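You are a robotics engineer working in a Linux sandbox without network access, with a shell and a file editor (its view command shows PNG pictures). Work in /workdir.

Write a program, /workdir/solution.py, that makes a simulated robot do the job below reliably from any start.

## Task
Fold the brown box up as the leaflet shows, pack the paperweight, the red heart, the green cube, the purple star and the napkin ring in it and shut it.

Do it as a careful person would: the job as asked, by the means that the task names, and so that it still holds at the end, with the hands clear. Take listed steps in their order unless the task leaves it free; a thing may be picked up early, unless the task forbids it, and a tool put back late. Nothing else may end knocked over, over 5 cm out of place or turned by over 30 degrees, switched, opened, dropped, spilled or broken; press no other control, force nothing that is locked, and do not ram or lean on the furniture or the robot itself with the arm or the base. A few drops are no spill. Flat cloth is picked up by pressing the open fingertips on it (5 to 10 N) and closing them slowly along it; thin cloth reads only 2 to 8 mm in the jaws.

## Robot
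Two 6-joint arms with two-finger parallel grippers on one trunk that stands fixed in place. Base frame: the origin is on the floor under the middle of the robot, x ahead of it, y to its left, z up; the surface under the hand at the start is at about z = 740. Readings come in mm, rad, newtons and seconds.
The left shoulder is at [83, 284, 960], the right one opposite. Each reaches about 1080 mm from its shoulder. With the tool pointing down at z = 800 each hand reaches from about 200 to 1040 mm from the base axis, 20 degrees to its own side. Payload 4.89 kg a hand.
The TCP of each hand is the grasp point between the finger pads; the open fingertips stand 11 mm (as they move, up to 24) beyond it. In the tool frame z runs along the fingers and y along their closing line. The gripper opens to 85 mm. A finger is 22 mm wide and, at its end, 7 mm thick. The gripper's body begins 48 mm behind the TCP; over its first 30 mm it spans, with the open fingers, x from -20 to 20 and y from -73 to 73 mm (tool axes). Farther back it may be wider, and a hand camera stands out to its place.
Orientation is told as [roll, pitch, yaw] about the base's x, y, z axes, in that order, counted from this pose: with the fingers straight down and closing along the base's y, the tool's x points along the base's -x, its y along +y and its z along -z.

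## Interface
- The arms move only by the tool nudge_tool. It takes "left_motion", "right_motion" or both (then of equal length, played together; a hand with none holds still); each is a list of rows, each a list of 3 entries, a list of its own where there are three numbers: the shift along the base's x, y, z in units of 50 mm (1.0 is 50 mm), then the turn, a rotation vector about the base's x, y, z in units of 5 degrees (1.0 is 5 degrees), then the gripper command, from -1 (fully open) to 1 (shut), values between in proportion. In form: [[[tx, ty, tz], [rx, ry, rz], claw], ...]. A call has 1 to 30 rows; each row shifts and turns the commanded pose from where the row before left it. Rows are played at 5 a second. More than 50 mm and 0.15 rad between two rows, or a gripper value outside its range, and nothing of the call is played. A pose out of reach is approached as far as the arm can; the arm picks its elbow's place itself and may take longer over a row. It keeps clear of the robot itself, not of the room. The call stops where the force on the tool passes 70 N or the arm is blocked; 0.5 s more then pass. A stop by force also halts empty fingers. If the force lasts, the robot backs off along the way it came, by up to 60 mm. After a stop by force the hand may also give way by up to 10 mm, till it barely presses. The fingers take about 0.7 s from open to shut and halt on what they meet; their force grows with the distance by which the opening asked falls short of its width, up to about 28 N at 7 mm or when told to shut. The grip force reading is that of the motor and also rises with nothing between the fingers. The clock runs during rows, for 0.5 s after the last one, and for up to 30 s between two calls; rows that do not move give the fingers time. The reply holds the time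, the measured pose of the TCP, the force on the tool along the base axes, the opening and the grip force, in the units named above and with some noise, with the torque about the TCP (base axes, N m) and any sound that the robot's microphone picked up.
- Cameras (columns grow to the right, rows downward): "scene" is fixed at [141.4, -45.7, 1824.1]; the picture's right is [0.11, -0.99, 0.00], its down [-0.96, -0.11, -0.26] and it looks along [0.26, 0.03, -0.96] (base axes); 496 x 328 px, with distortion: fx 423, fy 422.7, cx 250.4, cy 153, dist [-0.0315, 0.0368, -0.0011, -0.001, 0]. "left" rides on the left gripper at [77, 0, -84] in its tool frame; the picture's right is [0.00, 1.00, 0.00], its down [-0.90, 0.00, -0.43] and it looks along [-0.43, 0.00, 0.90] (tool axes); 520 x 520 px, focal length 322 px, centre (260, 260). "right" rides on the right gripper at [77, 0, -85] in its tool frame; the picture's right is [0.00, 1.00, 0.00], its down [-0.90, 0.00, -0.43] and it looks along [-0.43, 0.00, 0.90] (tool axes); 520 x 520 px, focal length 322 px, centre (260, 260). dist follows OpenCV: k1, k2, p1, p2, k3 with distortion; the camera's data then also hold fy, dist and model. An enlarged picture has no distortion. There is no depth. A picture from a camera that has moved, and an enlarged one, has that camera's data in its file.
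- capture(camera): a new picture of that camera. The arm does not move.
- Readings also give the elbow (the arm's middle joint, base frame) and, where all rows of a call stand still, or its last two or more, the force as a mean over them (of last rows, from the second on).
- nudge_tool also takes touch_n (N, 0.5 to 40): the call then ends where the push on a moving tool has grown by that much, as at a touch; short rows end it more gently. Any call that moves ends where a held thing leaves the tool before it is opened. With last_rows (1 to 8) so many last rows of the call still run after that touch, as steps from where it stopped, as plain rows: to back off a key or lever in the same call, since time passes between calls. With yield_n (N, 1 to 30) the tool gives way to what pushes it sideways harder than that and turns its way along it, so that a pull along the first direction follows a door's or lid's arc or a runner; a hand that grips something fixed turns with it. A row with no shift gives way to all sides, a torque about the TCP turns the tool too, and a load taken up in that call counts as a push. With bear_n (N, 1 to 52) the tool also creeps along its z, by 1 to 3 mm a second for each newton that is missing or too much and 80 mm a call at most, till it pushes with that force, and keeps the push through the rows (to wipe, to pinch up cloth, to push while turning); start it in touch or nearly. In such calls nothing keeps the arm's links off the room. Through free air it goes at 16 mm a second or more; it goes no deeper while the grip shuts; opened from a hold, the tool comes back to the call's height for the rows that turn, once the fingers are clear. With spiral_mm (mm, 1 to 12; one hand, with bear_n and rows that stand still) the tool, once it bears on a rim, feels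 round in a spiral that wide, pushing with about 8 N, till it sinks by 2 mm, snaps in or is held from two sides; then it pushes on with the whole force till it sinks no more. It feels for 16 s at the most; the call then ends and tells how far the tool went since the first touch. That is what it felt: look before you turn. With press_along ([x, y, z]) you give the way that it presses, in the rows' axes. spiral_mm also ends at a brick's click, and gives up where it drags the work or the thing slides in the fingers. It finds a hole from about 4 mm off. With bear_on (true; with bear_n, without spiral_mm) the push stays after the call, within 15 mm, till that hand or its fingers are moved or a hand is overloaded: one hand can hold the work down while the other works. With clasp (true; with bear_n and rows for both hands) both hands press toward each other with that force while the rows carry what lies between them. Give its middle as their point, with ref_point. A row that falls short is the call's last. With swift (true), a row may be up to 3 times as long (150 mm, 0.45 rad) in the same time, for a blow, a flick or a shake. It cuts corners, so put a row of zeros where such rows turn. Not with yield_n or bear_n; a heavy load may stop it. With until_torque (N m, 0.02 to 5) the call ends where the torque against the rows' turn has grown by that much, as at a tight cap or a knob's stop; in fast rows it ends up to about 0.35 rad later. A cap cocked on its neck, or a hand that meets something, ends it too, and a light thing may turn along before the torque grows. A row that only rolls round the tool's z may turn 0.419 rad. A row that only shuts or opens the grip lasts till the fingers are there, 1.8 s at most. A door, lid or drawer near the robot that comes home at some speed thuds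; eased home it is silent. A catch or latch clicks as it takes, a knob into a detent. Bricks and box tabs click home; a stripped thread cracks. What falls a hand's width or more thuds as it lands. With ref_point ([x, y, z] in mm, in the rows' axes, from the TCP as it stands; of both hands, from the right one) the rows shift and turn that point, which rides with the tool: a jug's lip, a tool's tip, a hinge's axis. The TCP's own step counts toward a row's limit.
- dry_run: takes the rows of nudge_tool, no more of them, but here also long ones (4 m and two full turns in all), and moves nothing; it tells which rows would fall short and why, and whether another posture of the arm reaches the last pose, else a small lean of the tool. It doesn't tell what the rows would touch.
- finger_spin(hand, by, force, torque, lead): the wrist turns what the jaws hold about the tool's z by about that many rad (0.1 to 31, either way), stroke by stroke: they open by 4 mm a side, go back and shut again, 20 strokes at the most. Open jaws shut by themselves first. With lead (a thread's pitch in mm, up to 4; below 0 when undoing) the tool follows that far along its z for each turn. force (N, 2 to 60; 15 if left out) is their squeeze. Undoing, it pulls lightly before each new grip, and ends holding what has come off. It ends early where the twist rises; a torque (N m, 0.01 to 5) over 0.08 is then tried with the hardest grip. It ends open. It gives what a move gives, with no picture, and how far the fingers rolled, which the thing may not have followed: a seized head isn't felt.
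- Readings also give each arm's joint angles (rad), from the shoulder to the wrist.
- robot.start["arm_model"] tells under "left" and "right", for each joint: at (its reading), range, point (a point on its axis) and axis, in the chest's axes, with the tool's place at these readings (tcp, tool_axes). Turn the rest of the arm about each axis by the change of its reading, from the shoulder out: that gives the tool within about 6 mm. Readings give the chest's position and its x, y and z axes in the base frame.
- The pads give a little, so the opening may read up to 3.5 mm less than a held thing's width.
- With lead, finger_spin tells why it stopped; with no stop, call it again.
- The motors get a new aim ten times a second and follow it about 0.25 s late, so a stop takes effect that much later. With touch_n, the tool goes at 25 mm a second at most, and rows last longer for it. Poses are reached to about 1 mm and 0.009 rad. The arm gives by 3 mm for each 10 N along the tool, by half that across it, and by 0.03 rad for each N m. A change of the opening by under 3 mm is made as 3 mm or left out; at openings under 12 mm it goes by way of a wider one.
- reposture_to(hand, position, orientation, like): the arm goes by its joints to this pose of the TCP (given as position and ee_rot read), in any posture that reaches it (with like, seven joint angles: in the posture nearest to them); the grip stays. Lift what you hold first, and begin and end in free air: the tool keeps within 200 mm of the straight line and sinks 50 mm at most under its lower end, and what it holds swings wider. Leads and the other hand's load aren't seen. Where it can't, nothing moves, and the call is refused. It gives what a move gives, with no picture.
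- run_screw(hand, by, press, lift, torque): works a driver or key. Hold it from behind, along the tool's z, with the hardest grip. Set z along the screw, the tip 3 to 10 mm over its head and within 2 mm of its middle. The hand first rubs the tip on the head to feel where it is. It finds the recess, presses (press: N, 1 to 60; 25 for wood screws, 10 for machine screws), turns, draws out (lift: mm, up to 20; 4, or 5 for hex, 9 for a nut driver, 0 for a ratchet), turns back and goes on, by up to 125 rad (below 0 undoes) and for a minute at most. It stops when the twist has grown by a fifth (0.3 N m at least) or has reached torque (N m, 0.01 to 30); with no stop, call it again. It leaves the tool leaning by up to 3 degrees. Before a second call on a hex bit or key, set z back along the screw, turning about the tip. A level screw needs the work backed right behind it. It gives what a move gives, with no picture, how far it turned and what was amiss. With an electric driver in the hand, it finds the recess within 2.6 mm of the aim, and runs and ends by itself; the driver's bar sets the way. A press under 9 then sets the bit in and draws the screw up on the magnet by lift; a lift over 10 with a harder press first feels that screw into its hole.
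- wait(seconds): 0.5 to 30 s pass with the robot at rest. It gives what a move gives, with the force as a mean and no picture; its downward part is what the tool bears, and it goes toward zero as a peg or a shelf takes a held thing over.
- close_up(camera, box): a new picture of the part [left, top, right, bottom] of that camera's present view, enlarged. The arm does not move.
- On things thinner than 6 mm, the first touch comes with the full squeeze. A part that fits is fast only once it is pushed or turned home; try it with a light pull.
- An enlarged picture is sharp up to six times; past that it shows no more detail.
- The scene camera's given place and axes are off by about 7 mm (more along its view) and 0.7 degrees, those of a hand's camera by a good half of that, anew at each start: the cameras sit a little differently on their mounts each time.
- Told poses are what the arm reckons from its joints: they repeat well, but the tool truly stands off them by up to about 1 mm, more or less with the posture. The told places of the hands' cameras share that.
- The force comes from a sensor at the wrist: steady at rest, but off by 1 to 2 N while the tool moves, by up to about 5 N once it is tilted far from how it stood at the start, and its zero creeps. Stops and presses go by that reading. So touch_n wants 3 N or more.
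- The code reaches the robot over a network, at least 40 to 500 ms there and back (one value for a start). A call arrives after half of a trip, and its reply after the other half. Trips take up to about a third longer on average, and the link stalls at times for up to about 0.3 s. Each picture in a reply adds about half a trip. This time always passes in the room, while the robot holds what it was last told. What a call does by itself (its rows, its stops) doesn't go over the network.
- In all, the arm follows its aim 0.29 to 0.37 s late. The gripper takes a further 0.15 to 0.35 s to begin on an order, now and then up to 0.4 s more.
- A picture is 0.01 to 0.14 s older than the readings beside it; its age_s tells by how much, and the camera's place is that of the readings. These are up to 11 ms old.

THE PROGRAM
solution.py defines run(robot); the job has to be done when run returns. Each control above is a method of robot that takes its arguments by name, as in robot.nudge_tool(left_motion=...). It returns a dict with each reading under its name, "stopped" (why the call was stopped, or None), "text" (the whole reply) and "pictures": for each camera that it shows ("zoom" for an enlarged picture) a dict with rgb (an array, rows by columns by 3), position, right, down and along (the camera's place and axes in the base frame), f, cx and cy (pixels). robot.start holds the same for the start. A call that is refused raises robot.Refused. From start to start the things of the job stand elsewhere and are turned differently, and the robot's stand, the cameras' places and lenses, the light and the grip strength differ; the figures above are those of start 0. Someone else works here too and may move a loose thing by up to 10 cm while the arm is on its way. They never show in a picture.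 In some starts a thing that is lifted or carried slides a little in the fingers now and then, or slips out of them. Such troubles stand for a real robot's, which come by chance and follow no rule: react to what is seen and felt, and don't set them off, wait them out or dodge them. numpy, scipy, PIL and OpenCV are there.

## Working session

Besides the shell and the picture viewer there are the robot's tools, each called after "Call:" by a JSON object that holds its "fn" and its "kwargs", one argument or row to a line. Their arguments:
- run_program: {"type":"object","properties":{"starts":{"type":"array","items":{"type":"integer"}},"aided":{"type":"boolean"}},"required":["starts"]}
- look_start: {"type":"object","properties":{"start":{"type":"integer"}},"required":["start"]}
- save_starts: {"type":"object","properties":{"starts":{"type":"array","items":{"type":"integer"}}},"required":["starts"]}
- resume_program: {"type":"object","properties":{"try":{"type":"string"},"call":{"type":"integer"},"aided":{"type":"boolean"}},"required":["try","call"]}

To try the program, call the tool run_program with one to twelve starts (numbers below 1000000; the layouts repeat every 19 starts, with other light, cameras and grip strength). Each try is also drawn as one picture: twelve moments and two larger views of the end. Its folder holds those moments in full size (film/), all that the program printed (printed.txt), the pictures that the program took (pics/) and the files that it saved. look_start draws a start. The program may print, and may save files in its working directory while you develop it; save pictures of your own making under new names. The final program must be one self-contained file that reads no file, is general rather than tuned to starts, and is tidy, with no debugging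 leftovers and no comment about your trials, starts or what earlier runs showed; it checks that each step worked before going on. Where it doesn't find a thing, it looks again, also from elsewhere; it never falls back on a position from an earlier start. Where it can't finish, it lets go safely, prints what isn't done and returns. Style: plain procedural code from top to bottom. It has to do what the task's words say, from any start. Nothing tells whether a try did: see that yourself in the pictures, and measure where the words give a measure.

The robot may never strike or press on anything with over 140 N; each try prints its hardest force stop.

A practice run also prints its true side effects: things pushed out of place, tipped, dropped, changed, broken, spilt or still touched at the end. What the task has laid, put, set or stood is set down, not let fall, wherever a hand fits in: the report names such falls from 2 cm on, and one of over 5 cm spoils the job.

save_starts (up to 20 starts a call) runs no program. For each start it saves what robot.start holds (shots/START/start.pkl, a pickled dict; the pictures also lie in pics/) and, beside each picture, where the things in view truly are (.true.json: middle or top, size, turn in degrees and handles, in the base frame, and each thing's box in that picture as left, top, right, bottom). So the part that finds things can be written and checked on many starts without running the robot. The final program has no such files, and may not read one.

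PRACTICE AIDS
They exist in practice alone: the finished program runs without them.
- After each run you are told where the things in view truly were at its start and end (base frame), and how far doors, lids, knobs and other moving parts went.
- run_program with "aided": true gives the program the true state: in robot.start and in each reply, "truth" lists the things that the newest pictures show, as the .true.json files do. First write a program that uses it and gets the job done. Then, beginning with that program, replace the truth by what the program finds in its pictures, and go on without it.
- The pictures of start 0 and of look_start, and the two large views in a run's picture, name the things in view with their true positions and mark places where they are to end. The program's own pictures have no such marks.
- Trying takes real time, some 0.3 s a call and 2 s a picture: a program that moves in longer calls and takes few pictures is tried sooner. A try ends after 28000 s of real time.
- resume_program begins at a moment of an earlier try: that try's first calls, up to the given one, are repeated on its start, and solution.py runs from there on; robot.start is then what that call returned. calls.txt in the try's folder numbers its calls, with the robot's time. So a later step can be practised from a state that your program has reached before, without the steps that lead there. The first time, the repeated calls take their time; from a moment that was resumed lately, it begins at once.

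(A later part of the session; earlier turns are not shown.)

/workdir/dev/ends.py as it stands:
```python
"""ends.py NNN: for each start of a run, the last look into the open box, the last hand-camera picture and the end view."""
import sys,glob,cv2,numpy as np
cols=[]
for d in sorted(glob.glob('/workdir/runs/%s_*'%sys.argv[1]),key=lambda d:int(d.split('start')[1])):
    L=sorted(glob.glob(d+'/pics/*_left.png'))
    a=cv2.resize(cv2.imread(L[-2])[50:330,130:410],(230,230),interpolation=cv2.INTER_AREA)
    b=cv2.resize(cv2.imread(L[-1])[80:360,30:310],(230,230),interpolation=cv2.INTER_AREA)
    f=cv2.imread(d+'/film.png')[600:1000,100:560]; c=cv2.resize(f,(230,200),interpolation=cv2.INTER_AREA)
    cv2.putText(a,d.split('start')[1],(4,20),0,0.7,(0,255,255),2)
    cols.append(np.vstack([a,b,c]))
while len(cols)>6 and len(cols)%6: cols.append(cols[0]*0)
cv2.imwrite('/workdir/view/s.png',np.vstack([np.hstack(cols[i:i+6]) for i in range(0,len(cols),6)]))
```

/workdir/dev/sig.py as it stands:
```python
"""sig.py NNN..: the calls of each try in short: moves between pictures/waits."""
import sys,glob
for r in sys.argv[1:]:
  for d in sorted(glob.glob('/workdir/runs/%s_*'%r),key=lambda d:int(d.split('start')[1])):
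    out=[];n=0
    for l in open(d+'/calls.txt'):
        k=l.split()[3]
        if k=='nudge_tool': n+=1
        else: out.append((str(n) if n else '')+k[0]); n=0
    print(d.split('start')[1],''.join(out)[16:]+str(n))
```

```bash
cd /workdir && python3 dev/ends.py 062 && ls runs/061_start47/pics | tr '\n' ' '; echo; ls runs/060_start40/pics | tr '\n' ' '; cat dev/sheet.py
```

```text
000_left.json 000_left.png 000_right.json 000_right.png 000_scene.json 000_scene.png 002_left.json 002_left.png 003_right.json 003_right.png 008_left.json 008_left.png 010_left.json 010_left.png 013_left.json 013_left.png 017_right.json 017_right.png 019_right.json 019_right.png 022_right.json 022_right.png 032_right.json 032_right.png 055_right.json 055_right.png 061_right.json 061_right.png 072_right.json 072_right.png 081_right.json 081_right.png 109_right.json 109_right.png 124_right.json 124_right.png 130_right.json 130_right.png 138_left.json 138_left.png 152_left.json 152_left.png 154_left.json 154_left.png 172_left.json 172_left.png 208_left.json 208_left.png 212_right.json 212_right.png 223_right.json 223_right.png 231_right.json 231_right.png 249_right.json 249_right.png 268_right.json 268_right.png 287_right.json 287_right.png 292_right.json 292_right.png 302_right.json 302_right.png 305_left.json 305_left.png 307_left.json 307_left.png 309_left.json 309_left.png 311_left.json 311_left.png 314_left.json 314_left.png 316_left.json 316_left.png 325_left.json 325_left.png 327_left.json 327_left.png 329_left.json 329_left.png 341_left.json 341_left.png 343_left.json 343_left.png 345_left.json 345_left.png 347_left.json 347_left.png 359_left.json 359_left.png 361_left.json 361_left.png 363_left.json 363_left.png 365_left.json 365_left.png 374_left.json 374_left.png 376_left.json 376_left.png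 378_left.json 378_left.png 380_left.json 380_left.png 392_left.json 392_left.png 394_left.json 394_left.png 396_left.json 396_left.png 398_left.json 398_left.png 409_left.json 409_left.png 411_left.json 411_left.png 414_left.json 414_left.png 416_left.json 416_left.png 427_left.json 427_left.png 429_left.json 429_left.png 431_left.json 431_left.png 450_left.json 450_left.png 453_right.json 453_right.png 
000_left.json 000_left.png 000_right.json 000_right.png 000_scene.json 000_scene.png 002_left.json 002_left.png 003_right.json 003_right.png 008_left.json 008_left.png 010_left.json 010_left.png 013_left.json 013_left.png 017_right.json 017_right.png 019_right.json 019_right.png 022_right.json 022_right.png 032_right.json 032_right.png 057_right.json 057_right.png 063_right.json 063_right.png 074_right.json 074_right.png 083_right.json 083_right.png 111_right.json 111_right.png 125_right.json 125_right.png 131_right.json 131_right.png 140_left.json 140_left.png 154_left.json 154_left.png 156_left.json 156_left.png 174_left.json 174_left.png 211_left.json 211_left.png 214_right.json 214_right.png 226_right.json 226_right.png 234_right.json 234_right.png 251_right.json 251_right.png 271_right.json 271_right.png 289_right.json 289_right.png 294_right.json 294_right.png 304_right.json 304_right.png 307_left.json 307_left.png 309_left.json 309_left.png 311_left.json 311_left.png 320_left.json 320_left.png 322_left.json 322_left.png 324_left.json 324_left.png 326_left.json 326_left.png 338_left.json 338_left.png 340_left.json 340_left.png 342_left.json 342_left.png 344_left.json 344_left.png 356_left.json 356_left.png 358_left.json 358_left.png 360_left.json 360_left.png 362_left.json 362_left.png 364_left.json 364_left.png 366_left.json 366_left.png 378_left.json 378_left.png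 380_left.json 380_left.png 382_left.json 382_left.png 384_left.json 384_left.png 396_left.json 396_left.png 398_left.json 398_left.png 400_left.json 400_left.png 402_left.json 402_left.png 414_left.json 414_left.png 416_left.json 416_left.png 418_left.json 418_left.png 436_left.json 436_left.png 439_right.json 439_right.png import sys,glob,cv2,numpy as np
d=sorted(glob.glob('/workdir/runs/*'))[-1] if len(sys.argv)<2 or sys.argv[1]=='-' else glob.glob('/workdir/runs/%s*'%sys.argv[1])[0]
fs=sorted(glob.glob(d+'/look_*.png'))
if len(sys.argv)>2: fs=[fs[i-1 if i>0 else i] for i in eval(sys.argv[2])]
def ld(f):
    im=cv2.imread(f); h,w=im.shape[:2]
    if h==w: im=im[:400]
    return cv2.resize(im,(468,360) if h==w else (468,310),interpolation=cv2.INTER_AREA) if h==w else cv2.copyMakeBorder(cv2.resize(im,(468,310),interpolation=cv2.INTER_AREA),0,50,0,0,0)
ims=[ld(f) for f in fs]
nc=min(len(ims),3)
while len(ims)%nc: ims.append(ims[0]*0)
cv2.imwrite('/workdir/view/s.png',np.vstack([np.hstack(ims[i:i+nc]) for i in range(0,len(ims),nc)]))
print(d,len(fs))
```

View /workdir/view/s.png

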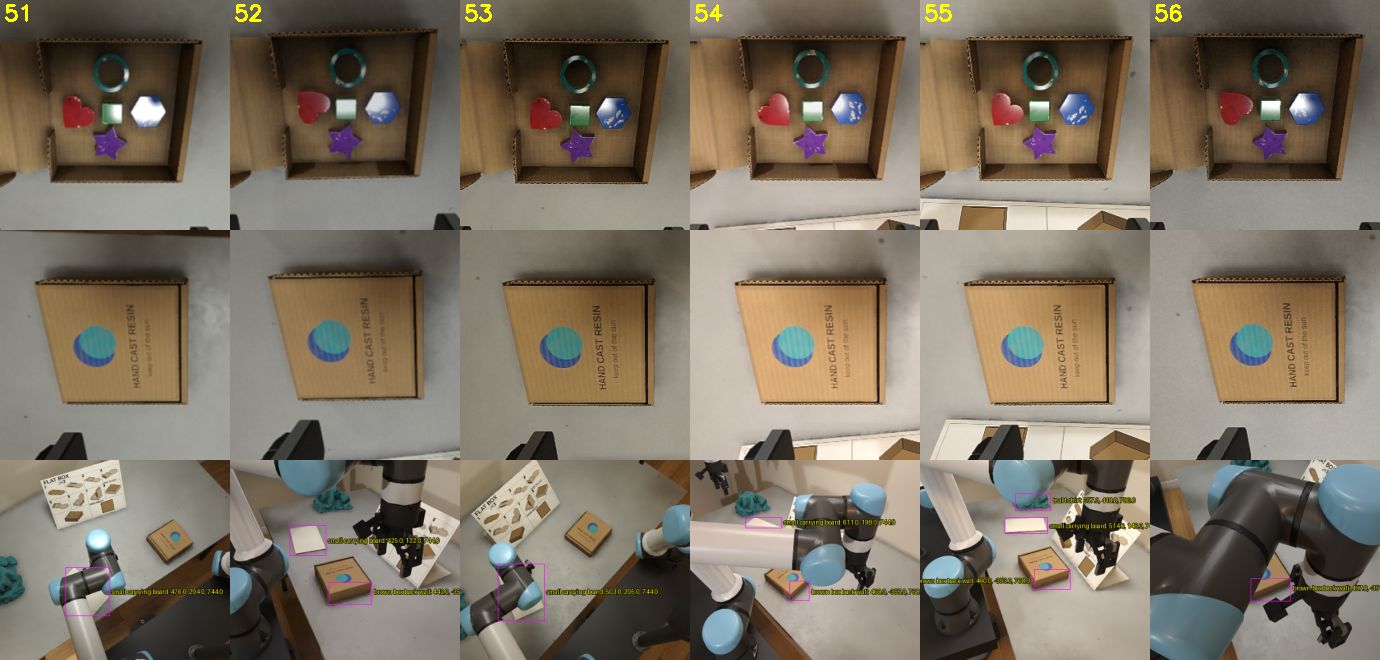

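```bash
cd /workdir && cat > dev/pp.py <<'E'
"""pp.py RUNDIR n n n ...: sheet of the program's own pictures."""
import sys,glob,cv2,numpy as np
ims=[]
d=None
for a in sys.argv[1:]:
    if 'start' in a: d=a; continue
    f=glob.glob('/workdir/runs/%s/pics/%03d_*.png'%(d,int(a)))[0]
    im=cv2.resize(cv2.imread(f),(260,260),interpolation=cv2.INTER_AREA)
    cv2.putText(im,d.split('start')[1]+':'+a,(4,18),0,0.55,(0,255,255),2); ims.append(im)
while len(ims)%6: ims.append(ims[0]*0)
cv2.imwrite('/workdir/view/s.png',np.vstack([np.hstack(ims[i:i+6]) for i in range(0,len(ims),6)]))
E
python3 dev/pp.py 061_start47 307 311 316 325 327 329 361 363 365 374 376 380 060_start40 309 311 320 322 324 326
```

```text
(no output)
```

View /workdir/view/s.png

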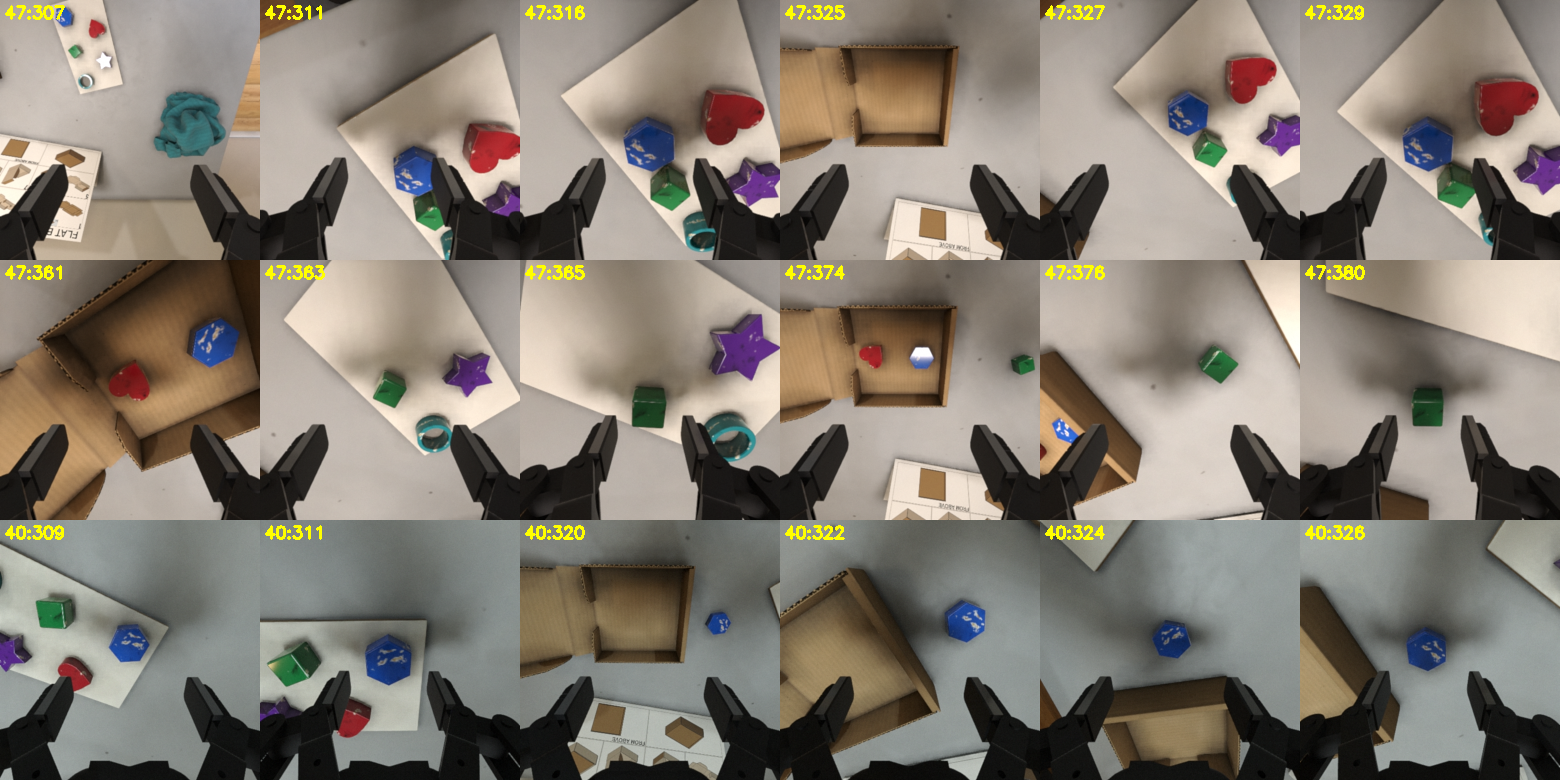

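Call:
{"fn": "run_program", "kwargs": {
  "starts": [101,202,303,404,505,606,707,808,909,1010,1111,1212]
}}

```text
start 101: the program ran to its end; ended at 917 s after 371 calls; force stops 0; side effects: none; picture: runs/063_start101/film.png
truly, at the start (base frame, mm): brown box middle [458.0, -176.0, 741.0], turned 160.0 degrees; paperweight middle [431.0, 166.0, 757.0], turned 26.0 degrees; brown box inside top [457.0, -178.0, 743.0], turned 160.0 degrees; red heart middle [343.0, 171.0, 757.0], turned 37.0 degrees; green cube middle [392.0, 245.0, 762.0], turned 48.0 degrees; purple star middle [302.0, 252.0, 757.0], turned 59.0 degrees; napkin ring middle [353.0, 324.0, 759.0], turned 70.0 degrees; box leaflet middle [733.0, -212.0, 873.0], turned -99.0 degrees; brown box left front ear middle [604.0, -104.0, 741.0], turned to -0.0 degrees (shut 90.0, open 0.0); brown box left side middle [564.0, -214.0, 741.0], turned to -0.0 degrees (shut 90.0, open 0.0); brown box front wall middle [498.0, -65.0, 741.0], turned to -0.0 degrees (shut 90.0, open 0.0); brown box wall top middle [508.0, -37.0, 741.0], turned to -0.0 degrees (shut 90.0, open 0.0); brown box inner wall middle [518.0, -9.0, 741.0], turned to -0.0 degrees (shut 90.0, open 0.0); teal t-shirt middle [657.0, 518.0, 786.0], its own corners (two of the hem, then the upper outer ends) [[662.0, 546.0, 786.0], [564.0, 508.0, 741.0], [640.0, 544.0, 741.0], [730.0, 399.0, 741.0]], the middle of its top edge [645.0, 489.0, 747.0], 12% lying open; small carrying board middle [357.0, 228.0, 744.0], turned 26.0 degrees; brown box right front ear middle [391.0, -27.0, 741.0], turned to -0.0 degrees (shut 90.0, open 0.0)
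truly, at the end (base frame, mm): brown box middle [451.0, -257.0, 741.0], turned -179.0 degrees; small carrying board middle [357.0, 228.0, 744.0], turned 26.0 degrees; brown box back wall middle [452.0, -349.0, 768.0], turned to 87.9 degrees (shut 90.0, open 0.0)
truly, parts that move: brown box left front ear turns from 90 (shut) to 0 (open) degrees: -0 at the start, -24.9 to 155.9 on the way, 89.6 at the end; brown box left side turns from 90 (shut) to 0 (open) degrees: -0 at the start, -0 to 145.3 on the way, 89.4 at the end; brown box front wall turns from 90 (shut) to 0 (open) degrees: -0 at the start, -0 to 92.3 on the way, 89.5 at the end; brown box wall top turns from 90 (shut) to 0 (open) degrees: -0 at the start, -0 to 92.6 on the way, 86.9 at the end; brown box inner wall turns from 90 (shut) to 0 (open) degrees: -0 at the start, -1.3 to 123.3 on the way, 92.3 at the end; brown box right front ear turns from 90 (shut) to 0 (open) degrees: -0 at the start, -13 to 159.9 on the way, 89.6 at the end; brown box lid flap turns from 90 (shut) to 0 (open) degrees: 0 at the start, 0 to 106.2 on the way, 87 at the end; brown box left lid wing turns from 90 (shut) to 0 (open) degrees: 0 at the start, 0 to 154.4 on the way, 90.2 at the end
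The box is folded, packed and shut.

start 202: the program ran to its end; ended at 898 s after 366 calls; force stops 0; side effects: none; picture: runs/063_start202/film.png
truly, at the start (base frame, mm): brown box middle [326.0, -185.0, 741.0], turned 177.0 degrees; paperweight middle [403.0, 153.0, 757.0], turned -124.0 degrees; brown box inside top [326.0, -187.0, 743.0], turned 177.0 degrees; red heart middle [481.0, 192.0, 757.0], turned -113.0 degrees; green cube middle [476.0, 104.0, 762.0], turned -102.0 degrees; purple star middle [558.0, 142.0, 757.0], turned -91.0 degrees; napkin ring middle [549.0, 55.0, 759.0], turned -80.0 degrees; teal t-shirt middle [657.0, 418.0, 786.0], its own corners (two of the hem, then the upper outer ends) [[662.0, 446.0, 786.0], [564.0, 408.0, 741.0], [640.0, 444.0, 741.0], [730.0, 299.0, 741.0]], the middle of its top edge [645.0, 389.0, 747.0], 12% lying open; brown box left side middle [439.0, -191.0, 741.0], turned to -0.0 degrees (shut 90.0, open 0.0); brown box left front ear middle [445.0, -73.0, 741.0], turned to -0.0 degrees (shut 90.0, open 0.0); small carrying board middle [497.0, 135.0, 744.0], turned -124.0 degrees; brown box left back ear middle [434.0, -308.0, 741.0], turned to 0.0 degrees (shut 90.0, open 0.0); box leaflet middle [827.0, -176.0, 873.0], turned -92.0 degrees; brown box front wall middle [332.0, -67.0, 741.0], turned to -0.0 degrees (shut 90.0, open 0.0); brown box wall top middle [334.0, -37.0, 741.0], turned to -0.0 degrees (shut 90.0, open 0.0); brown box inner wall middle [335.0, -8.0, 741.0], turned to -0.0 degrees (shut 90.0, open 0.0)
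truly, at the end (base frame, mm): brown box middle [454.0, -260.0, 741.0], turned -179.0 degrees; small carrying board middle [497.0, 135.0, 744.0], turned -124.0 degrees; brown box back wall middle [457.0, -353.0, 768.0], turned to 87.9 degrees (shut 90.0, open 0.0); teal t-shirt middle [657.0, 418.0, 786.0], its own corners (two of the hem, then the upper outer ends) [[662.0, 446.0, 786.0], [564.0, 408.0, 741.0], [640.0, 444.0, 741.0], [730.0, 299.0, 741.0]], the middle of its top edge [645.0, 389.0, 747.0], 12% lying open
truly, parts that move: brown box left side turns from 90 (shut) to 0 (open) degrees: -0 at the start, -0 to 146.1 on the way, 89.4 at the end; brown box left front ear turns from 90 (shut) to 0 (open) degrees: -0 at the start, -27.3 to 160.3 on the way, 89.6 at the end; brown box left back ear turns from 90 (shut) to 0 (open) degrees: 0 at the start, -27.3 to 158.2 on the way, 90.5 at the end; brown box front wall turns from 90 (shut) to 0 (open) degrees: -0 at the start, -0 to 91.8 on the way, 89.5 at the end; brown box wall top turns from 90 (shut) to 0 (open) degrees: -0 at the start, -0 to 92.2 on the way, 86.8 at the end; brown box inner wall turns from 90 (shut) to 0 (open) degrees: -0 at the start, -1.3 to 123.6 on the way, 92.4 at the end; brown box lid flap turns from 90 (shut) to 0 (open) degrees: 0 at the start, 0 to 107.3 on the way, 86.7 at the end; brown box left lid wing turns from 90 (shut) to 0 (open) degrees: 0 at the start, 0 to 155.4 on the way, 90.9 at the end
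The box is folded, packed and shut.

start 303: the program ran to its end; ended at 1013 s after 366 calls; force stops 0; side effects: none; picture: runs/063_start303/film.png
truly, at the start (base frame, mm): brown box middle [501.0, -143.0, 741.0], turned 146.0 degrees; paperweight middle [606.0, 132.0, 757.0], turned -17.0 degrees; brown box inside top [500.0, -144.0, 743.0], turned 146.0 degrees; red heart middle [546.0, 195.0, 757.0], turned -6.0 degrees; green cube middle [631.0, 216.0, 762.0], turned 5.0 degrees; purple star middle [570.0, 283.0, 757.0], turned 16.0 degrees; napkin ring middle [657.0, 300.0, 759.0], turned 27.0 degrees; brown box front wall middle [567.0, -45.0, 741.0], turned to -0.0 degrees (shut 90.0, open 0.0); brown box wall top middle [584.0, -20.0, 741.0], turned to -0.0 degrees (shut 90.0, open 0.0); brown box left front ear middle [660.0, -109.0, 741.0], turned to -0.0 degrees (shut 90.0, open 0.0); brown box inner wall middle [601.0, 4.0, 741.0], turned to -0.0 degrees (shut 90.0, open 0.0); brown box left side middle [594.0, -206.0, 741.0], turned to 0.0 degrees (shut 90.0, open 0.0); box leaflet middle [846.0, -123.0, 873.0], turned -86.0 degrees; brown box right front ear middle [473.0, 18.0, 741.0], turned to -0.0 degrees (shut 90.0, open 0.0); brown box right side middle [407.0, -79.0, 741.0], turned to 0.0 degrees (shut 90.0, open 0.0); teal t-shirt middle [707.0, 518.0, 786.0], its own corners (two of the hem, then the upper outer ends) [[712.0, 546.0, 786.0], [614.0, 508.0, 741.0], [690.0, 544.0, 741.0], [780.0, 399.0, 741.0]], the middle of its top edge [695.0, 489.0, 747.0], 12% lying open
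truly, at the end (base frame, mm): brown box middle [451.0, -260.0, 741.0], turned 179.0 degrees; small carrying board middle [595.0, 227.0, 744.0], turned -17.0 degrees; brown box back wall middle [449.0, -353.0, 768.0], turned to 87.7 degrees (shut 90.0, open 0.0)
truly, parts that move: brown box front wall turns from 90 (shut) to 0 (open) degrees: -0 at the start, -0 to 93.2 on the way, 89.5 at the end; brown box wall top turns from 90 (shut) to 0 (open) degrees: -0 at the start, -0 to 92.1 on the way, 86.6 at the end; brown box left front ear turns from 90 (shut) to 0 (open) degrees: -0 at the start, -27.1 to 160.3 on the way, 89.6 at the end; brown box inner wall turns from 90 (shut) to 0 (open) degrees: -0 at the start, -0 to 122.6 on the way, 92.6 at the end; brown box left side turns from 90 (shut) to 0 (open) degrees: 0 at the start, 0 to 146.1 on the way, 89.5 at the end; brown box right front ear turns from 90 (shut) to 0 (open) degrees: -0 at the start, -16.9 to 156.9 on the way, 89.6 at the end; brown box right side turns from 90 (shut) to 0 (open) degrees: 0 at the start, 0 to 142.4 on the way, 89.5 at the end; brown box left lid wing turns from 90 (shut) to 0 (open) degrees: 0 at the start, 0 to 155.3 on the way, 90.7 at the end
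The box is folded, packed and shut.

start 404: the program ran to its end; ended at 811 s after 312 calls; force stops 0; side effects: none; picture: runs/063_start404/film.png
truly, at the start (base frame, mm): brown box middle [496.0, -262.0, 741.0], turned 155.0 degrees; paperweight middle [507.0, 262.0, 757.0], turned 178.0 degrees; brown box inside top [495.0, -263.0, 743.0], turned 155.0 degrees; red heart middle [581.0, 216.0, 757.0], turned -171.0 degrees; green cube middle [504.0, 174.0, 762.0], turned -160.0 degrees; purple star middle [579.0, 125.0, 757.0], turned -149.0 degrees; napkin ring middle [501.0, 86.0, 759.0], turned -138.0 degrees; brown box front wall middle [546.0, -155.0, 741.0], turned to -0.0 degrees (shut 90.0, open 0.0); brown box left front ear middle [648.0, -204.0, 741.0], turned to -0.0 degrees (shut 90.0, open 0.0); brown box left side middle [598.0, -310.0, 741.0], turned to 0.0 degrees (shut 90.0, open 0.0); brown box wall top middle [559.0, -128.0, 741.0], turned to -0.0 degrees (shut 90.0, open 0.0); brown box inner wall middle [572.0, -101.0, 741.0], turned to -0.0 degrees (shut 90.0, open 0.0); box leaflet middle [793.0, -172.0, 873.0], turned -84.0 degrees; brown box right front ear middle [444.0, -107.0, 741.0], turned to -0.0 degrees (shut 90.0, open 0.0); brown box right side middle [394.0, -214.0, 741.0], turned to 0.0 degrees (shut 90.0, open 0.0); brown box back wall middle [446.0, -369.0, 741.0], turned to -0.0 degrees (shut 90.0, open 0.0)
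truly, at the end (base frame, mm): brown box middle [401.0, -432.0, 741.0], turned 169.0 degrees; paperweight middle [410.0, -381.0, 752.0], turned 140.0 degrees; brown box inside top [400.0, -433.0, 743.0], turned 169.0 degrees; red heart middle [413.0, -428.0, 752.0], turned 127.0 degrees; brown box wall top middle [418.0, -345.0, 795.0], turned to 86.0 degrees (shut 90.0, open 0.0); brown box inner wall middle [417.0, -348.0, 769.0], turned to 93.2 degrees (shut 90.0, open 0.0); brown box left side middle [486.0, -448.0, 768.0], turned to 89.2 degrees (shut 90.0, open 0.0); brown box front wall middle [418.0, -341.0, 768.0], turned to 89.5 degrees (shut 90.0, open 0.0); brown box right side middle [315.0, -415.0, 768.0], turned to 89.1 degrees (shut 90.0, open 0.0); brown box right front ear middle [361.0, -334.0, 768.0], turned to 89.6 degrees (shut 90.0, open 0.0); brown box left back ear middle [440.0, -529.0, 768.0], turned to 91.1 degrees (shut 90.0, open 0.0); brown box right back ear middle [327.0, -506.0, 768.0], turned to 91.0 degrees (shut 90.0, open 0.0); brown box back wall middle [379.0, -543.0, 756.0], turned to 33.8 degrees (shut 90.0, open 0.0); brown box lid middle [360.0, -636.0, 817.0], turned to -1.3 degrees (shut 90.0, open 0.0); brown box left lid wing middle [442.0, -644.0, 837.0], turned to 90.7 degrees (shut 90.0, open 0.0); brown box right lid wing middle [282.0, -612.0, 837.0], turned to 90.9 degrees (shut 90.0, open 0.0)
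truly, parts that move: brown box front wall turns from 90 (shut) to 0 (open) degrees: -0 at the start, -0 to 92.8 on the way, 89.5 at the end; brown box left front ear turns from 90 (shut) to 0 (open) degrees: -0 at the start, -26.6 to 160.7 on the way, 89.6 at the end; brown box left side turns from 90 (shut) to 0 (open) degrees: 0 at the start, 0 to 145.9 on the way, 89.2 at the end; brown box wall top turns from 90 (shut) to 0 (open) degrees: -0 at the start, -0 to 91.8 on the way, 86 at the end; brown box inner wall turns from 90 (shut) to 0 (open) degrees: -0 at the start, -1.5 to 123 on the way, 93.2 at the end; brown box right front ear turns from 90 (shut) to 0 (open) degrees: -0 at the start, -13.6 to 158.5 on the way, 89.6 at the end; brown box right side turns from 90 (shut) to 0 (open) degrees: 0 at the start, 0 to 141.2 on the way, 89.1 at the end; brown box back wall turns from 90 (shut) to 0 (open) degrees: -0 at the start, -0.2 to 90.5 on the way, 33.8 at the end
Stopped, because a hand could not reach its aim.
Not done: packing the things, shutting the lid.
The left hand could not be drawn clear, because a hand could not reach its aim.

start 505: the program ran to its end; ended at 903 s after 368 calls; force stops 0; side effects: none; picture: runs/063_start505/film.png
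truly, at the start (base frame, mm): brown box middle [440.0, -99.0, 741.0], turned -148.0 degrees; paperweight middle [492.0, 177.0, 757.0], turned -79.0 degrees; brown box inside top [441.0, -100.0, 743.0], turned -148.0 degrees; red heart middle [521.0, 260.0, 757.0], turned -68.0 degrees; green cube middle [579.0, 194.0, 762.0], turned -57.0 degrees; purple star middle [610.0, 278.0, 757.0], turned -46.0 degrees; napkin ring middle [665.0, 210.0, 759.0], turned -35.0 degrees; brown box left back ear middle [599.0, -137.0, 741.0], turned to 0.0 degrees (shut 90.0, open 0.0); brown box left lid wing middle [653.0, -242.0, 741.0], turned to 0.0 degrees (shut 90.0, open 0.0); brown box left side middle [536.0, -38.0, 741.0], turned to 0.0 degrees (shut 90.0, open 0.0); brown box back wall middle [504.0, -198.0, 741.0], turned to -0.0 degrees (shut 90.0, open 0.0); box leaflet middle [841.0, -56.0, 873.0], turned -95.0 degrees; brown box lid middle [564.0, -294.0, 741.0], turned to 0.0 degrees (shut 90.0, open 0.0); teal t-shirt middle [707.0, 569.0, 786.0], its own corners (two of the hem, then the upper outer ends) [[712.0, 596.0, 786.0], [614.0, 558.0, 741.0], [690.0, 595.0, 741.0], [780.0, 449.0, 741.0]], the middle of its top edge [695.0, 540.0, 747.0], 12% lying open; brown box right back ear middle [408.0, -258.0, 741.0], turned to 0.0 degrees (shut 90.0, open 0.0); brown box left front ear middle [473.0, 61.0, 741.0], turned to -0.0 degrees (shut 90.0, open 0.0)
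truly, at the end (base frame, mm): brown box middle [453.0, -261.0, 741.0], turned -178.0 degrees; small carrying board middle [572.0, 231.0, 744.0], turned -79.0 degrees; brown box back wall middle [456.0, -353.0, 768.0], turned to 87.7 degrees (shut 90.0, open 0.0)
truly, parts that move: brown box left back ear turns from 90 (shut) to 0 (open) degrees: 0 at the start, -27.4 to 157.5 on the way, 89.9 at the end; brown box left lid wing turns from 90 (shut) to 0 (open) degrees: 0 at the start, 0 to 153.2 on the way, 89.6 at the end; brown box left side turns from 90 (shut) to 0 (open) degrees: 0 at the start, 0 to 146.2 on the way, 89.4 at the end; brown box back wall turns from 90 (shut) to 0 (open) degrees: -0 at the start, -0.2 to 90.5 on the way, 87.7 at the end; brown box lid turns from 90 (shut) to 0 (open) degrees: 0 at the start, -1.5 to 93.2 on the way, 93.2 at the end; brown box right back ear turns from 90 (shut) to 0 (open) degrees: 0 at the start, -25.5 to 159.3 on the way, 89.9 at the end; brown box left front ear turns from 90 (shut) to 0 (open) degrees: -0 at the start, -27.4 to 158.5 on the way, 89.6 at the end; brown box right lid wing turns from 90 (shut) to 0 (open) degrees: 0 at the start, 0 to 154.3 on the way, 90.3 at the end
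The box is folded, packed and shut.

start 606: the program ran to its end; ended at 914 s after 368 calls; force stops 0; side effects: none; picture: runs/063_start606/film.png
truly, at the start (base frame, mm): brown box middle [374.0, -252.0, 741.0], turned -160.0 degrees; paperweight middle [609.0, 160.0, 757.0], turned 75.0 degrees; brown box inside top [375.0, -254.0, 743.0], turned -160.0 degrees; red heart middle [547.0, 98.0, 757.0], turned 86.0 degrees; green cube middle [524.0, 183.0, 762.0], turned 97.0 degrees; purple star middle [459.0, 120.0, 757.0], turned 108.0 degrees; napkin ring middle [439.0, 206.0, 759.0], turned 119.0 degrees; box leaflet middle [706.0, -248.0, 873.0], turned -90.0 degrees; small carrying board middle [514.0, 146.0, 744.0], turned 75.0 degrees; brown box left side middle [480.0, -212.0, 741.0], turned to 0.0 degrees (shut 90.0, open 0.0); brown box left back ear middle [521.0, -323.0, 741.0], turned to 0.0 degrees (shut 90.0, open 0.0); brown box left front ear middle [439.0, -102.0, 741.0], turned to -0.0 degrees (shut 90.0, open 0.0); teal t-shirt middle [657.0, 418.0, 786.0], its own corners (two of the hem, then the upper outer ends) [[662.0, 446.0, 786.0], [564.0, 408.0, 741.0], [640.0, 444.0, 741.0], [730.0, 299.0, 741.0]], the middle of its top edge [645.0, 389.0, 747.0], 12% lying open; brown box back wall middle [416.0, -363.0, 741.0], turned to -0.0 degrees (shut 90.0, open 0.0); brown box left lid wing middle [553.0, -436.0, 741.0], turned to 0.0 degrees (shut 90.0, open 0.0); brown box front wall middle [333.0, -141.0, 741.0], turned to -0.0 degrees (shut 90.0, open 0.0)
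truly, at the end (base frame, mm): brown box middle [454.0, -257.0, 741.0], turned -178.0 degrees; small carrying board middle [514.0, 146.0, 744.0], turned 75.0 degrees; brown box back wall middle [457.0, -350.0, 768.0], turned to 87.7 degrees (shut 90.0, open 0.0); brown box right back ear middle [400.0, -347.0, 768.0], turned to 89.5 degrees (shut 90.0, open 0.0); teal t-shirt middle [657.0, 418.0, 786.0], its own corners (two of the hem, then the upper outer ends) [[662.0, 446.0, 786.0], [564.0, 408.0, 741.0], [640.0, 444.0, 741.0], [730.0, 299.0, 741.0]], the middle of its top edge [645.0, 389.0, 747.0], 12% lying open
truly, parts that move: brown box left side turns from 90 (shut) to 0 (open) degrees: 0 at the start, 0 to 144.6 on the way, 89.5 at the end; brown box left back ear turns from 90 (shut) to 0 (open) degrees: 0 at the start, -23 to 158.1 on the way, 89.5 at the end; brown box left front ear turns from 90 (shut) to 0 (open) degrees: -0 at the start, -23.1 to 158.1 on the way, 89.6 at the end; brown box back wall turns from 90 (shut) to 0 (open) degrees: -0 at the start, -0.3 to 90.5 on the way, 87.7 at the end; brown box left lid wing turns from 90 (shut) to 0 (open) degrees: 0 at the start, 0 to 156 on the way, 91.2 at the end; brown box front wall turns from 90 (shut) to 0 (open) degrees: -0 at the start, -0 to 92.5 on the way, 89.5 at the end; brown box lid flap turns from 90 (shut) to 0 (open) degrees: 0 at the start, 0 to 106.2 on the way, 86.3 at the end; brown box right lid wing turns from 90 (shut) to 0 (open) degrees: 0 at the start, 0 to 154.1 on the way, 90.2 at the end
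The box is folded, packed and shut.

start 707: the program ran to its end; ended at 913 s after 372 calls; force stops 0; side effects: none; picture: runs/063_start707/film.png
truly, at the start (base frame, mm): brown box middle [436.0, -138.0, 741.0], turned 173.0 degrees; paperweight middle [501.0, 179.0, 757.0], turned -144.0 degrees; brown box inside top [436.0, -140.0, 743.0], turned 173.0 degrees; red heart middle [587.0, 189.0, 757.0], turned -133.0 degrees; green cube middle [553.0, 108.0, 762.0], turned -122.0 degrees; purple star middle [643.0, 117.0, 757.0], turned -111.0 degrees; napkin ring middle [605.0, 38.0, 759.0], turned -100.0 degrees; teal t-shirt middle [657.0, 418.0, 786.0], its own corners (two of the hem, then the upper outer ends) [[662.0, 446.0, 786.0], [564.0, 408.0, 741.0], [640.0, 444.0, 741.0], [730.0, 299.0, 741.0]], the middle of its top edge [645.0, 389.0, 747.0], 12% lying open; box leaflet middle [757.0, -275.0, 873.0], turned -84.0 degrees; small carrying board middle [584.0, 131.0, 744.0], turned -144.0 degrees; brown box left back ear middle [534.0, -268.0, 741.0], turned to 0.0 degrees (shut 90.0, open 0.0); brown box inner wall middle [457.0, 38.0, 741.0], turned to -0.0 degrees (shut 90.0, open 0.0); brown box left side middle [548.0, -151.0, 741.0], turned to 0.0 degrees (shut 90.0, open 0.0); brown box wall top middle [453.0, 9.0, 741.0], turned to -0.0 degrees (shut 90.0, open 0.0); brown box left lid wing middle [510.0, -383.0, 741.0], turned to 0.0 degrees (shut 90.0, open 0.0); brown box left front ear middle [562.0, -35.0, 741.0], turned to -0.0 degrees (shut 90.0, open 0.0)
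truly, at the end (base frame, mm): brown box middle [455.0, -255.0, 741.0], turned -177.0 degrees; small carrying board middle [584.0, 131.0, 744.0], turned -144.0 degrees; brown box back wall middle [460.0, -347.0, 768.0], turned to 87.8 degrees (shut 90.0, open 0.0); teal t-shirt middle [657.0, 418.0, 786.0], its own corners (two of the hem, then the upper outer ends) [[662.0, 446.0, 786.0], [564.0, 408.0, 741.0], [640.0, 444.0, 741.0], [730.0, 299.0, 741.0]], the middle of its top edge [645.0, 389.0, 747.0], 12% lying open
truly, parts that move: brown box left back ear turns from 90 (shut) to 0 (open) degrees: 0 at the start, -25.3 to 157.8 on the way, 90.8 at the end; brown box inner wall turns from 90 (shut) to 0 (open) degrees: -0 at the start, -0 to 122.7 on the way, 92.3 at the end; brown box left side turns from 90 (shut) to 0 (open) degrees: 0 at the start, 0 to 145.4 on the way, 89.4 at the end; brown box wall top turns from 90 (shut) to 0 (open) degrees: -0 at the start, -0 to 92.2 on the way, 86.9 at the end; brown box left lid wing turns from 90 (shut) to 0 (open) degrees: 0 at the start, 0 to 154.2 on the way, 90.1 at the end; brown box left front ear turns from 90 (shut) to 0 (open) degrees: -0 at the start, -25.3 to 156.3 on the way, 89.6 at the end; brown box lid flap turns from 90 (shut) to 0 (open) degrees: 0 at the start, 0 to 105.6 on the way, 87 at the end; brown box lid turns from 90 (shut) to 0 (open) degrees: 0 at the start, -1.3 to 92.8 on the way, 92.8 at the end
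The box is folded, packed and shut.

start 808: the program ran to its end; ended at 910 s after 374 calls; force stops 0; side effects: none; picture: runs/063_start808/film.png
truly, at the start (base frame, mm): brown box middle [499.0, -239.0, 741.0], turned 155.0 degrees; paperweight middle [390.0, 86.0, 757.0], turned -8.0 degrees; brown box inside top [499.0, -241.0, 743.0], turned 155.0 degrees; red heart middle [321.0, 140.0, 757.0], turned 3.0 degrees; green cube middle [403.0, 174.0, 762.0], turned 14.0 degrees; purple star middle [333.0, 230.0, 757.0], turned 25.0 degrees; napkin ring middle [415.0, 261.0, 759.0], turned 36.0 degrees; box leaflet middle [797.0, -198.0, 873.0], turned -77.0 degrees; teal t-shirt middle [707.0, 468.0, 786.0], its own corners (two of the hem, then the upper outer ends) [[712.0, 496.0, 786.0], [614.0, 458.0, 741.0], [690.0, 494.0, 741.0], [780.0, 349.0, 741.0]], the middle of its top edge [695.0, 439.0, 747.0], 12% lying open; brown box left side middle [602.0, -286.0, 741.0], turned to 0.0 degrees (shut 90.0, open 0.0); brown box left front ear middle [651.0, -179.0, 741.0], turned to -0.0 degrees (shut 90.0, open 0.0); brown box front wall middle [549.0, -132.0, 741.0], turned to -0.0 degrees (shut 90.0, open 0.0); brown box wall top middle [561.0, -104.0, 741.0], turned to -0.0 degrees (shut 90.0, open 0.0); brown box left back ear middle [553.0, -393.0, 741.0], turned to 0.0 degrees (shut 90.0, open 0.0); brown box inner wall middle [573.0, -78.0, 741.0], turned to -0.0 degrees (shut 90.0, open 0.0); small carrying board middle [365.0, 179.0, 744.0], turned -8.0 degrees
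truly, at the end (base frame, mm): brown box middle [449.0, -259.0, 741.0], turned -179.0 degrees; small carrying board middle [365.0, 179.0, 744.0], turned -8.0 degrees; brown box back wall middle [450.0, -351.0, 768.0], turned to 87.8 degrees (shut 90.0, open 0.0)
truly, parts that move: brown box left side turns from 90 (shut) to 0 (open) degrees: 0 at the start, 0 to 146.7 on the way, 89.4 at the end; brown box left front ear turns from 90 (shut) to 0 (open) degrees: -0 at the start, -27.9 to 158.9 on the way, 89.6 at the end; brown box front wall turns from 90 (shut) to 0 (open) degrees: -0 at the start, -0 to 91.9 on the way, 89.5 at the end; brown box wall top turns from 90 (shut) to 0 (open) degrees: -0 at the start, -0 to 92.1 on the way, 86.8 at the end; brown box left back ear turns from 90 (shut) to 0 (open) degrees: 0 at the start, -27.9 to 158 on the way, 90.2 at the end; brown box inner wall turns from 90 (shut) to 0 (open) degrees: -0 at the start, -0.1 to 123.3 on the way, 92.4 at the end; brown box lid flap turns from 90 (shut) to 0 (open) degrees: 0 at the start, 0 to 106.7 on the way, 86.9 at the end; brown box left lid wing turns from 90 (shut) to 0 (open) degrees: 0 at the start, 0 to 156.7 on the way, 91.6 at the end
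The box is folded, packed and shut.

start 909: the program ran to its end; ended at 894 s after 370 calls; force stops 0; side effects: none; picture: runs/063_start909/film.png
truly, at the start (base frame, mm): brown box middle [422.0, -279.0, 741.0], turned -165.0 degrees; paperweight middle [552.0, 273.0, 757.0], turned -165.0 degrees; brown box inside top [423.0, -281.0, 743.0], turned -165.0 degrees; red heart middle [636.0, 251.0, 757.0], turned -154.0 degrees; green cube middle [574.0, 188.0, 762.0], turned -143.0 degrees; purple star middle [660.0, 163.0, 757.0], turned -132.0 degrees; napkin ring middle [596.0, 103.0, 759.0], turned -121.0 degrees; box leaflet middle [735.0, -203.0, 873.0], turned -81.0 degrees; brown box left back ear middle [562.0, -362.0, 741.0], turned to 0.0 degrees (shut 90.0, open 0.0); brown box left lid wing middle [584.0, -478.0, 741.0], turned to 0.0 degrees (shut 90.0, open 0.0); brown box left side middle [531.0, -249.0, 741.0], turned to -0.0 degrees (shut 90.0, open 0.0); small carrying board middle [611.0, 198.0, 744.0], turned -165.0 degrees; brown box back wall middle [454.0, -393.0, 741.0], turned to -0.0 degrees (shut 90.0, open 0.0); brown box left front ear middle [500.0, -136.0, 741.0], turned to -0.0 degrees (shut 90.0, open 0.0); brown box lid middle [484.0, -502.0, 741.0], turned to 0.0 degrees (shut 90.0, open 0.0); teal t-shirt middle [707.0, 469.0, 786.0], its own corners (two of the hem, then the upper outer ends) [[712.0, 496.0, 786.0], [614.0, 458.0, 741.0], [690.0, 495.0, 741.0], [780.0, 349.0, 741.0]], the middle of its top edge [695.0, 440.0, 747.0], 12% lying open
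truly, at the end (base frame, mm): brown box middle [456.0, -259.0, 741.0], turned -175.0 degrees; small carrying board middle [611.0, 198.0, 744.0], turned -165.0 degrees; brown box right back ear middle [406.0, -351.0, 768.0], turned to 91.6 degrees (shut 90.0, open 0.0); brown box back wall middle [463.0, -352.0, 768.0], turned to 87.9 degrees (shut 90.0, open 0.0)
truly, parts that move: brown box left back ear turns from 90 (shut) to 0 (open) degrees: 0 at the start, -25.9 to 156.2 on the way, 90.1 at the end; brown box left lid wing turns from 90 (shut) to 0 (open) degrees: 0 at the start, 0 to 155.5 on the way, 90.6 at the end; brown box left side turns from 90 (shut) to 0 (open) degrees: -0 at the start, -0 to 145.7 on the way, 89.3 at the end; brown box back wall turns from 90 (shut) to 0 (open) degrees: -0 at the start, -0.3 to 90.5 on the way, 87.9 at the end; brown box left front ear turns from 90 (shut) to 0 (open) degrees: -0 at the start, -26 to 158 on the way, 89.6 at the end; brown box lid turns from 90 (shut) to 0 (open) degrees: 0 at the start, -1.4 to 92.6 on the way, 92.6 at the end; brown box right lid wing turns from 90 (shut) to 0 (open) degrees: 0 at the start, 0 to 153.6 on the way, 89.6 at the end; brown box lid flap turns from 90 (shut) to 0 (open) degrees: 0 at the start, 0 to 104.4 on the way, 87.2 at the end
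The box is folded, packed and shut.

start 1010: the program ran to its end; ended at 918 s after 372 calls; force stops 0; side effects: none; picture: runs/063_start1010/film.png
truly, at the start (base frame, mm): brown box middle [436.0, -164.0, 741.0], turned -172.0 degrees; paperweight middle [517.0, 177.0, 757.0], turned 46.0 degrees; brown box inside top [436.0, -166.0, 743.0], turned -172.0 degrees; red heart middle [433.0, 152.0, 757.0], turned 57.0 degrees; green cube middle [453.0, 238.0, 762.0], turned 68.0 degrees; purple star middle [366.0, 214.0, 757.0], turned 79.0 degrees; napkin ring middle [389.0, 299.0, 759.0], turned 90.0 degrees; box leaflet middle [791.0, -82.0, 873.0], turned -93.0 degrees; brown box left back ear middle [564.0, -265.0, 741.0], turned to 0.0 degrees (shut 90.0, open 0.0); brown box left side middle [548.0, -149.0, 741.0], turned to 0.0 degrees (shut 90.0, open 0.0); small carrying board middle [427.0, 211.0, 744.0], turned 46.0 degrees; teal t-shirt middle [707.0, 518.0, 786.0], its own corners (two of the hem, then the upper outer ends) [[712.0, 546.0, 786.0], [614.0, 508.0, 741.0], [690.0, 544.0, 741.0], [780.0, 399.0, 741.0]], the middle of its top edge [695.0, 489.0, 747.0], 12% lying open; brown box left lid wing middle [570.0, -383.0, 741.0], turned to 0.0 degrees (shut 90.0, open 0.0); brown box back wall middle [452.0, -281.0, 741.0], turned to -0.0 degrees (shut 90.0, open 0.0); brown box left front ear middle [532.0, -32.0, 741.0], turned to -0.0 degrees (shut 90.0, open 0.0); brown box lid middle [468.0, -393.0, 741.0], turned to 0.0 degrees (shut 90.0, open 0.0)
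truly, at the end (base frame, mm): brown box middle [454.0, -262.0, 741.0], turned -178.0 degrees; small carrying board middle [427.0, 211.0, 744.0], turned 46.0 degrees; brown box back wall middle [458.0, -354.0, 768.0], turned to 87.9 degrees (shut 90.0, open 0.0); brown box right back ear middle [400.0, -351.0, 768.0], turned to 91.4 degrees (shut 90.0, open 0.0)
truly, parts that move: brown box left back ear turns from 90 (shut) to 0 (open) degrees: 0 at the start, -26.1 to 156.3 on the way, 90 at the end; brown box left side turns from 90 (shut) to 0 (open) degrees: 0 at the start, 0 to 145.7 on the way, 89.4 at the end; brown box left lid wing turns from 90 (shut) to 0 (open) degrees: 0 at the start, 0 to 156.8 on the way, 91.6 at the end; brown box back wall turns from 90 (shut) to 0 (open) degrees: -0 at the start, -0.2 to 90.6 on the way, 87.9 at the end; brown box left front ear turns from 90 (shut) to 0 (open) degrees: -0 at the start, -26.1 to 157.8 on the way, 89.6 at the end; brown box lid turns from 90 (shut) to 0 (open) degrees: 0 at the start, -1.4 to 92.8 on the way, 92.8 at the end; brown box lid flap turns from 90 (shut) to 0 (open) degrees: 0 at the start, 0 to 107 on the way, 87 at the end; brown box right lid wing turns from 90 (shut) to 0 (open) degrees: 0 at the start, 0 to 153.1 on the way, 89.5 at the end
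The box is folded, packed and shut.

start 1111: the program ran to its end; ended at 878 s after 368 calls; force stops 0; side effects: none; picture: runs/063_start1111/film.png
truly, at the start (base frame, mm): brown box middle [404.0, -183.0, 741.0], turned -173.0 degrees; paperweight middle [375.0, 76.0, 757.0], turned -77.0 degrees; brown box inside top [404.0, -185.0, 743.0], turned -173.0 degrees; red heart middle [400.0, 159.0, 757.0], turned -66.0 degrees; green cube middle [460.0, 95.0, 762.0], turned -55.0 degrees; purple star middle [488.0, 181.0, 757.0], turned -44.0 degrees; napkin ring middle [546.0, 115.0, 759.0], turned -33.0 degrees; brown box left side middle [516.0, -170.0, 741.0], turned to 0.0 degrees (shut 90.0, open 0.0); brown box left front ear middle [503.0, -54.0, 741.0], turned to -0.0 degrees (shut 90.0, open 0.0); teal t-shirt middle [707.0, 468.0, 786.0], its own corners (two of the hem, then the upper outer ends) [[712.0, 496.0, 786.0], [614.0, 458.0, 741.0], [690.0, 494.0, 741.0], [780.0, 349.0, 741.0]], the middle of its top edge [695.0, 439.0, 747.0], 12% lying open; brown box front wall middle [390.0, -66.0, 741.0], turned to -0.0 degrees (shut 90.0, open 0.0); brown box left back ear middle [530.0, -287.0, 741.0], turned to 0.0 degrees (shut 90.0, open 0.0); brown box wall top middle [387.0, -36.0, 741.0], turned to -0.0 degrees (shut 90.0, open 0.0); small carrying board middle [452.0, 132.0, 744.0], turned -77.0 degrees; brown box inner wall middle [384.0, -7.0, 741.0], turned to -0.0 degrees (shut 90.0, open 0.0); brown box back wall middle [418.0, -301.0, 741.0], turned to -0.0 degrees (shut 90.0, open 0.0)
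truly, at the end (base frame, mm): brown box middle [454.0, -262.0, 741.0], turned -176.0 degrees; small carrying board middle [452.0, 132.0, 744.0], turned -77.0 degrees; brown box back wall middle [460.0, -354.0, 768.0], turned to 87.7 degrees (shut 90.0, open 0.0)
truly, parts that move: brown box left side turns from 90 (shut) to 0 (open) degrees: 0 at the start, 0 to 144.1 on the way, 89.5 at the end; brown box left front ear turns from 90 (shut) to 0 (open) degrees: -0 at the start, -21.6 to 158 on the way, 89.6 at the end; brown box front wall turns from 90 (shut) to 0 (open) degrees: -0 at the start, -0 to 91.8 on the way, 89.5 at the end; brown box left back ear turns from 90 (shut) to 0 (open) degrees: 0 at the start, -21.5 to 159.2 on the way, 89.6 at the end; brown box wall top turns from 90 (shut) to 0 (open) degrees: -0 at the start, -0 to 92.1 on the way, 87 at the end; brown box inner wall turns from 90 (shut) to 0 (open) degrees: -0 at the start, -0 to 123.4 on the way, 92.2 at the end; brown box back wall turns from 90 (shut) to 0 (open) degrees: -0 at the start, -0.2 to 90.5 on the way, 87.7 at the end; brown box lid flap turns from 90 (shut) to 0 (open) degrees: 0 at the start, 0 to 107.7 on the way, 86.2 at the end
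The box is folded, packed and shut.

start 1212: the program ran to its end; ended at 949 s after 364 calls; force stops 0; side effects: none; picture: runs/063_start1212/film.png
truly, at the start (base frame, mm): brown box middle [428.0, -198.0, 741.0], turned 147.0 degrees; paperweight middle [599.0, 207.0, 757.0], turned 68.0 degrees; brown box inside top [427.0, -199.0, 743.0], turned 147.0 degrees; red heart middle [530.0, 153.0, 757.0], turned 79.0 degrees; green cube middle [518.0, 240.0, 762.0], turned 90.0 degrees; purple star middle [446.0, 187.0, 757.0], turned 101.0 degrees; napkin ring middle [437.0, 274.0, 759.0], turned 112.0 degrees; brown box left side middle [523.0, -259.0, 741.0], turned to -0.0 degrees (shut 90.0, open 0.0); brown box left front ear middle [587.0, -161.0, 741.0], turned to -0.0 degrees (shut 90.0, open 0.0); box leaflet middle [798.0, -90.0, 873.0], turned -88.0 degrees; brown box left back ear middle [459.0, -358.0, 741.0], turned to 0.0 degrees (shut 90.0, open 0.0); brown box front wall middle [493.0, -99.0, 741.0], turned to -0.0 degrees (shut 90.0, open 0.0); brown box wall top middle [509.0, -73.0, 741.0], turned to -0.0 degrees (shut 90.0, open 0.0); teal t-shirt middle [657.0, 518.0, 786.0], its own corners (two of the hem, then the upper outer ends) [[662.0, 546.0, 786.0], [564.0, 508.0, 741.0], [640.0, 544.0, 741.0], [730.0, 399.0, 741.0]], the middle of its top edge [645.0, 489.0, 747.0], 12% lying open; brown box inner wall middle [525.0, -49.0, 741.0], turned to -0.0 degrees (shut 90.0, open 0.0); brown box back wall middle [364.0, -297.0, 741.0], turned to -0.0 degrees (shut 90.0, open 0.0)
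truly, at the end (base frame, mm): brown box middle [453.0, -256.0, 741.0], turned -178.0 degrees; small carrying board middle [503.0, 205.0, 744.0], turned 68.0 degrees; brown box back wall middle [456.0, -349.0, 768.0], turned to 87.9 degrees (shut 90.0, open 0.0)
truly, parts that move: brown box left side turns from 90 (shut) to 0 (open) degrees: -0 at the start, -0 to 146.7 on the way, 89.5 at the end; brown box left front ear turns from 90 (shut) to 0 (open) degrees: -0 at the start, -27.9 to 158.8 on the way, 89.6 at the end; brown box left back ear turns from 90 (shut) to 0 (open) degrees: 0 at the start, -27.9 to 156.9 on the way, 90.6 at the end; brown box front wall turns from 90 (shut) to 0 (open) degrees: -0 at the start, -0 to 92.7 on the way, 89.5 at the end; brown box wall top turns from 90 (shut) to 0 (open) degrees: -0 at the start, -0 to 92.4 on the way, 87 at the end; brown box inner wall turns from 90 (shut) to 0 (open) degrees: -0 at the start, -0 to 122.6 on the way, 92.3 at the end; brown box back wall turns from 90 (shut) to 0 (open) degrees: -0 at the start, -0.2 to 90.5 on the way, 87.9 at the end; brown box left lid wing turns from 90 (shut) to 0 (open) degrees: 0 at the start, 0 to 154.4 on the way, 90.2 at the end
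The box is folded, packed and shut.
```

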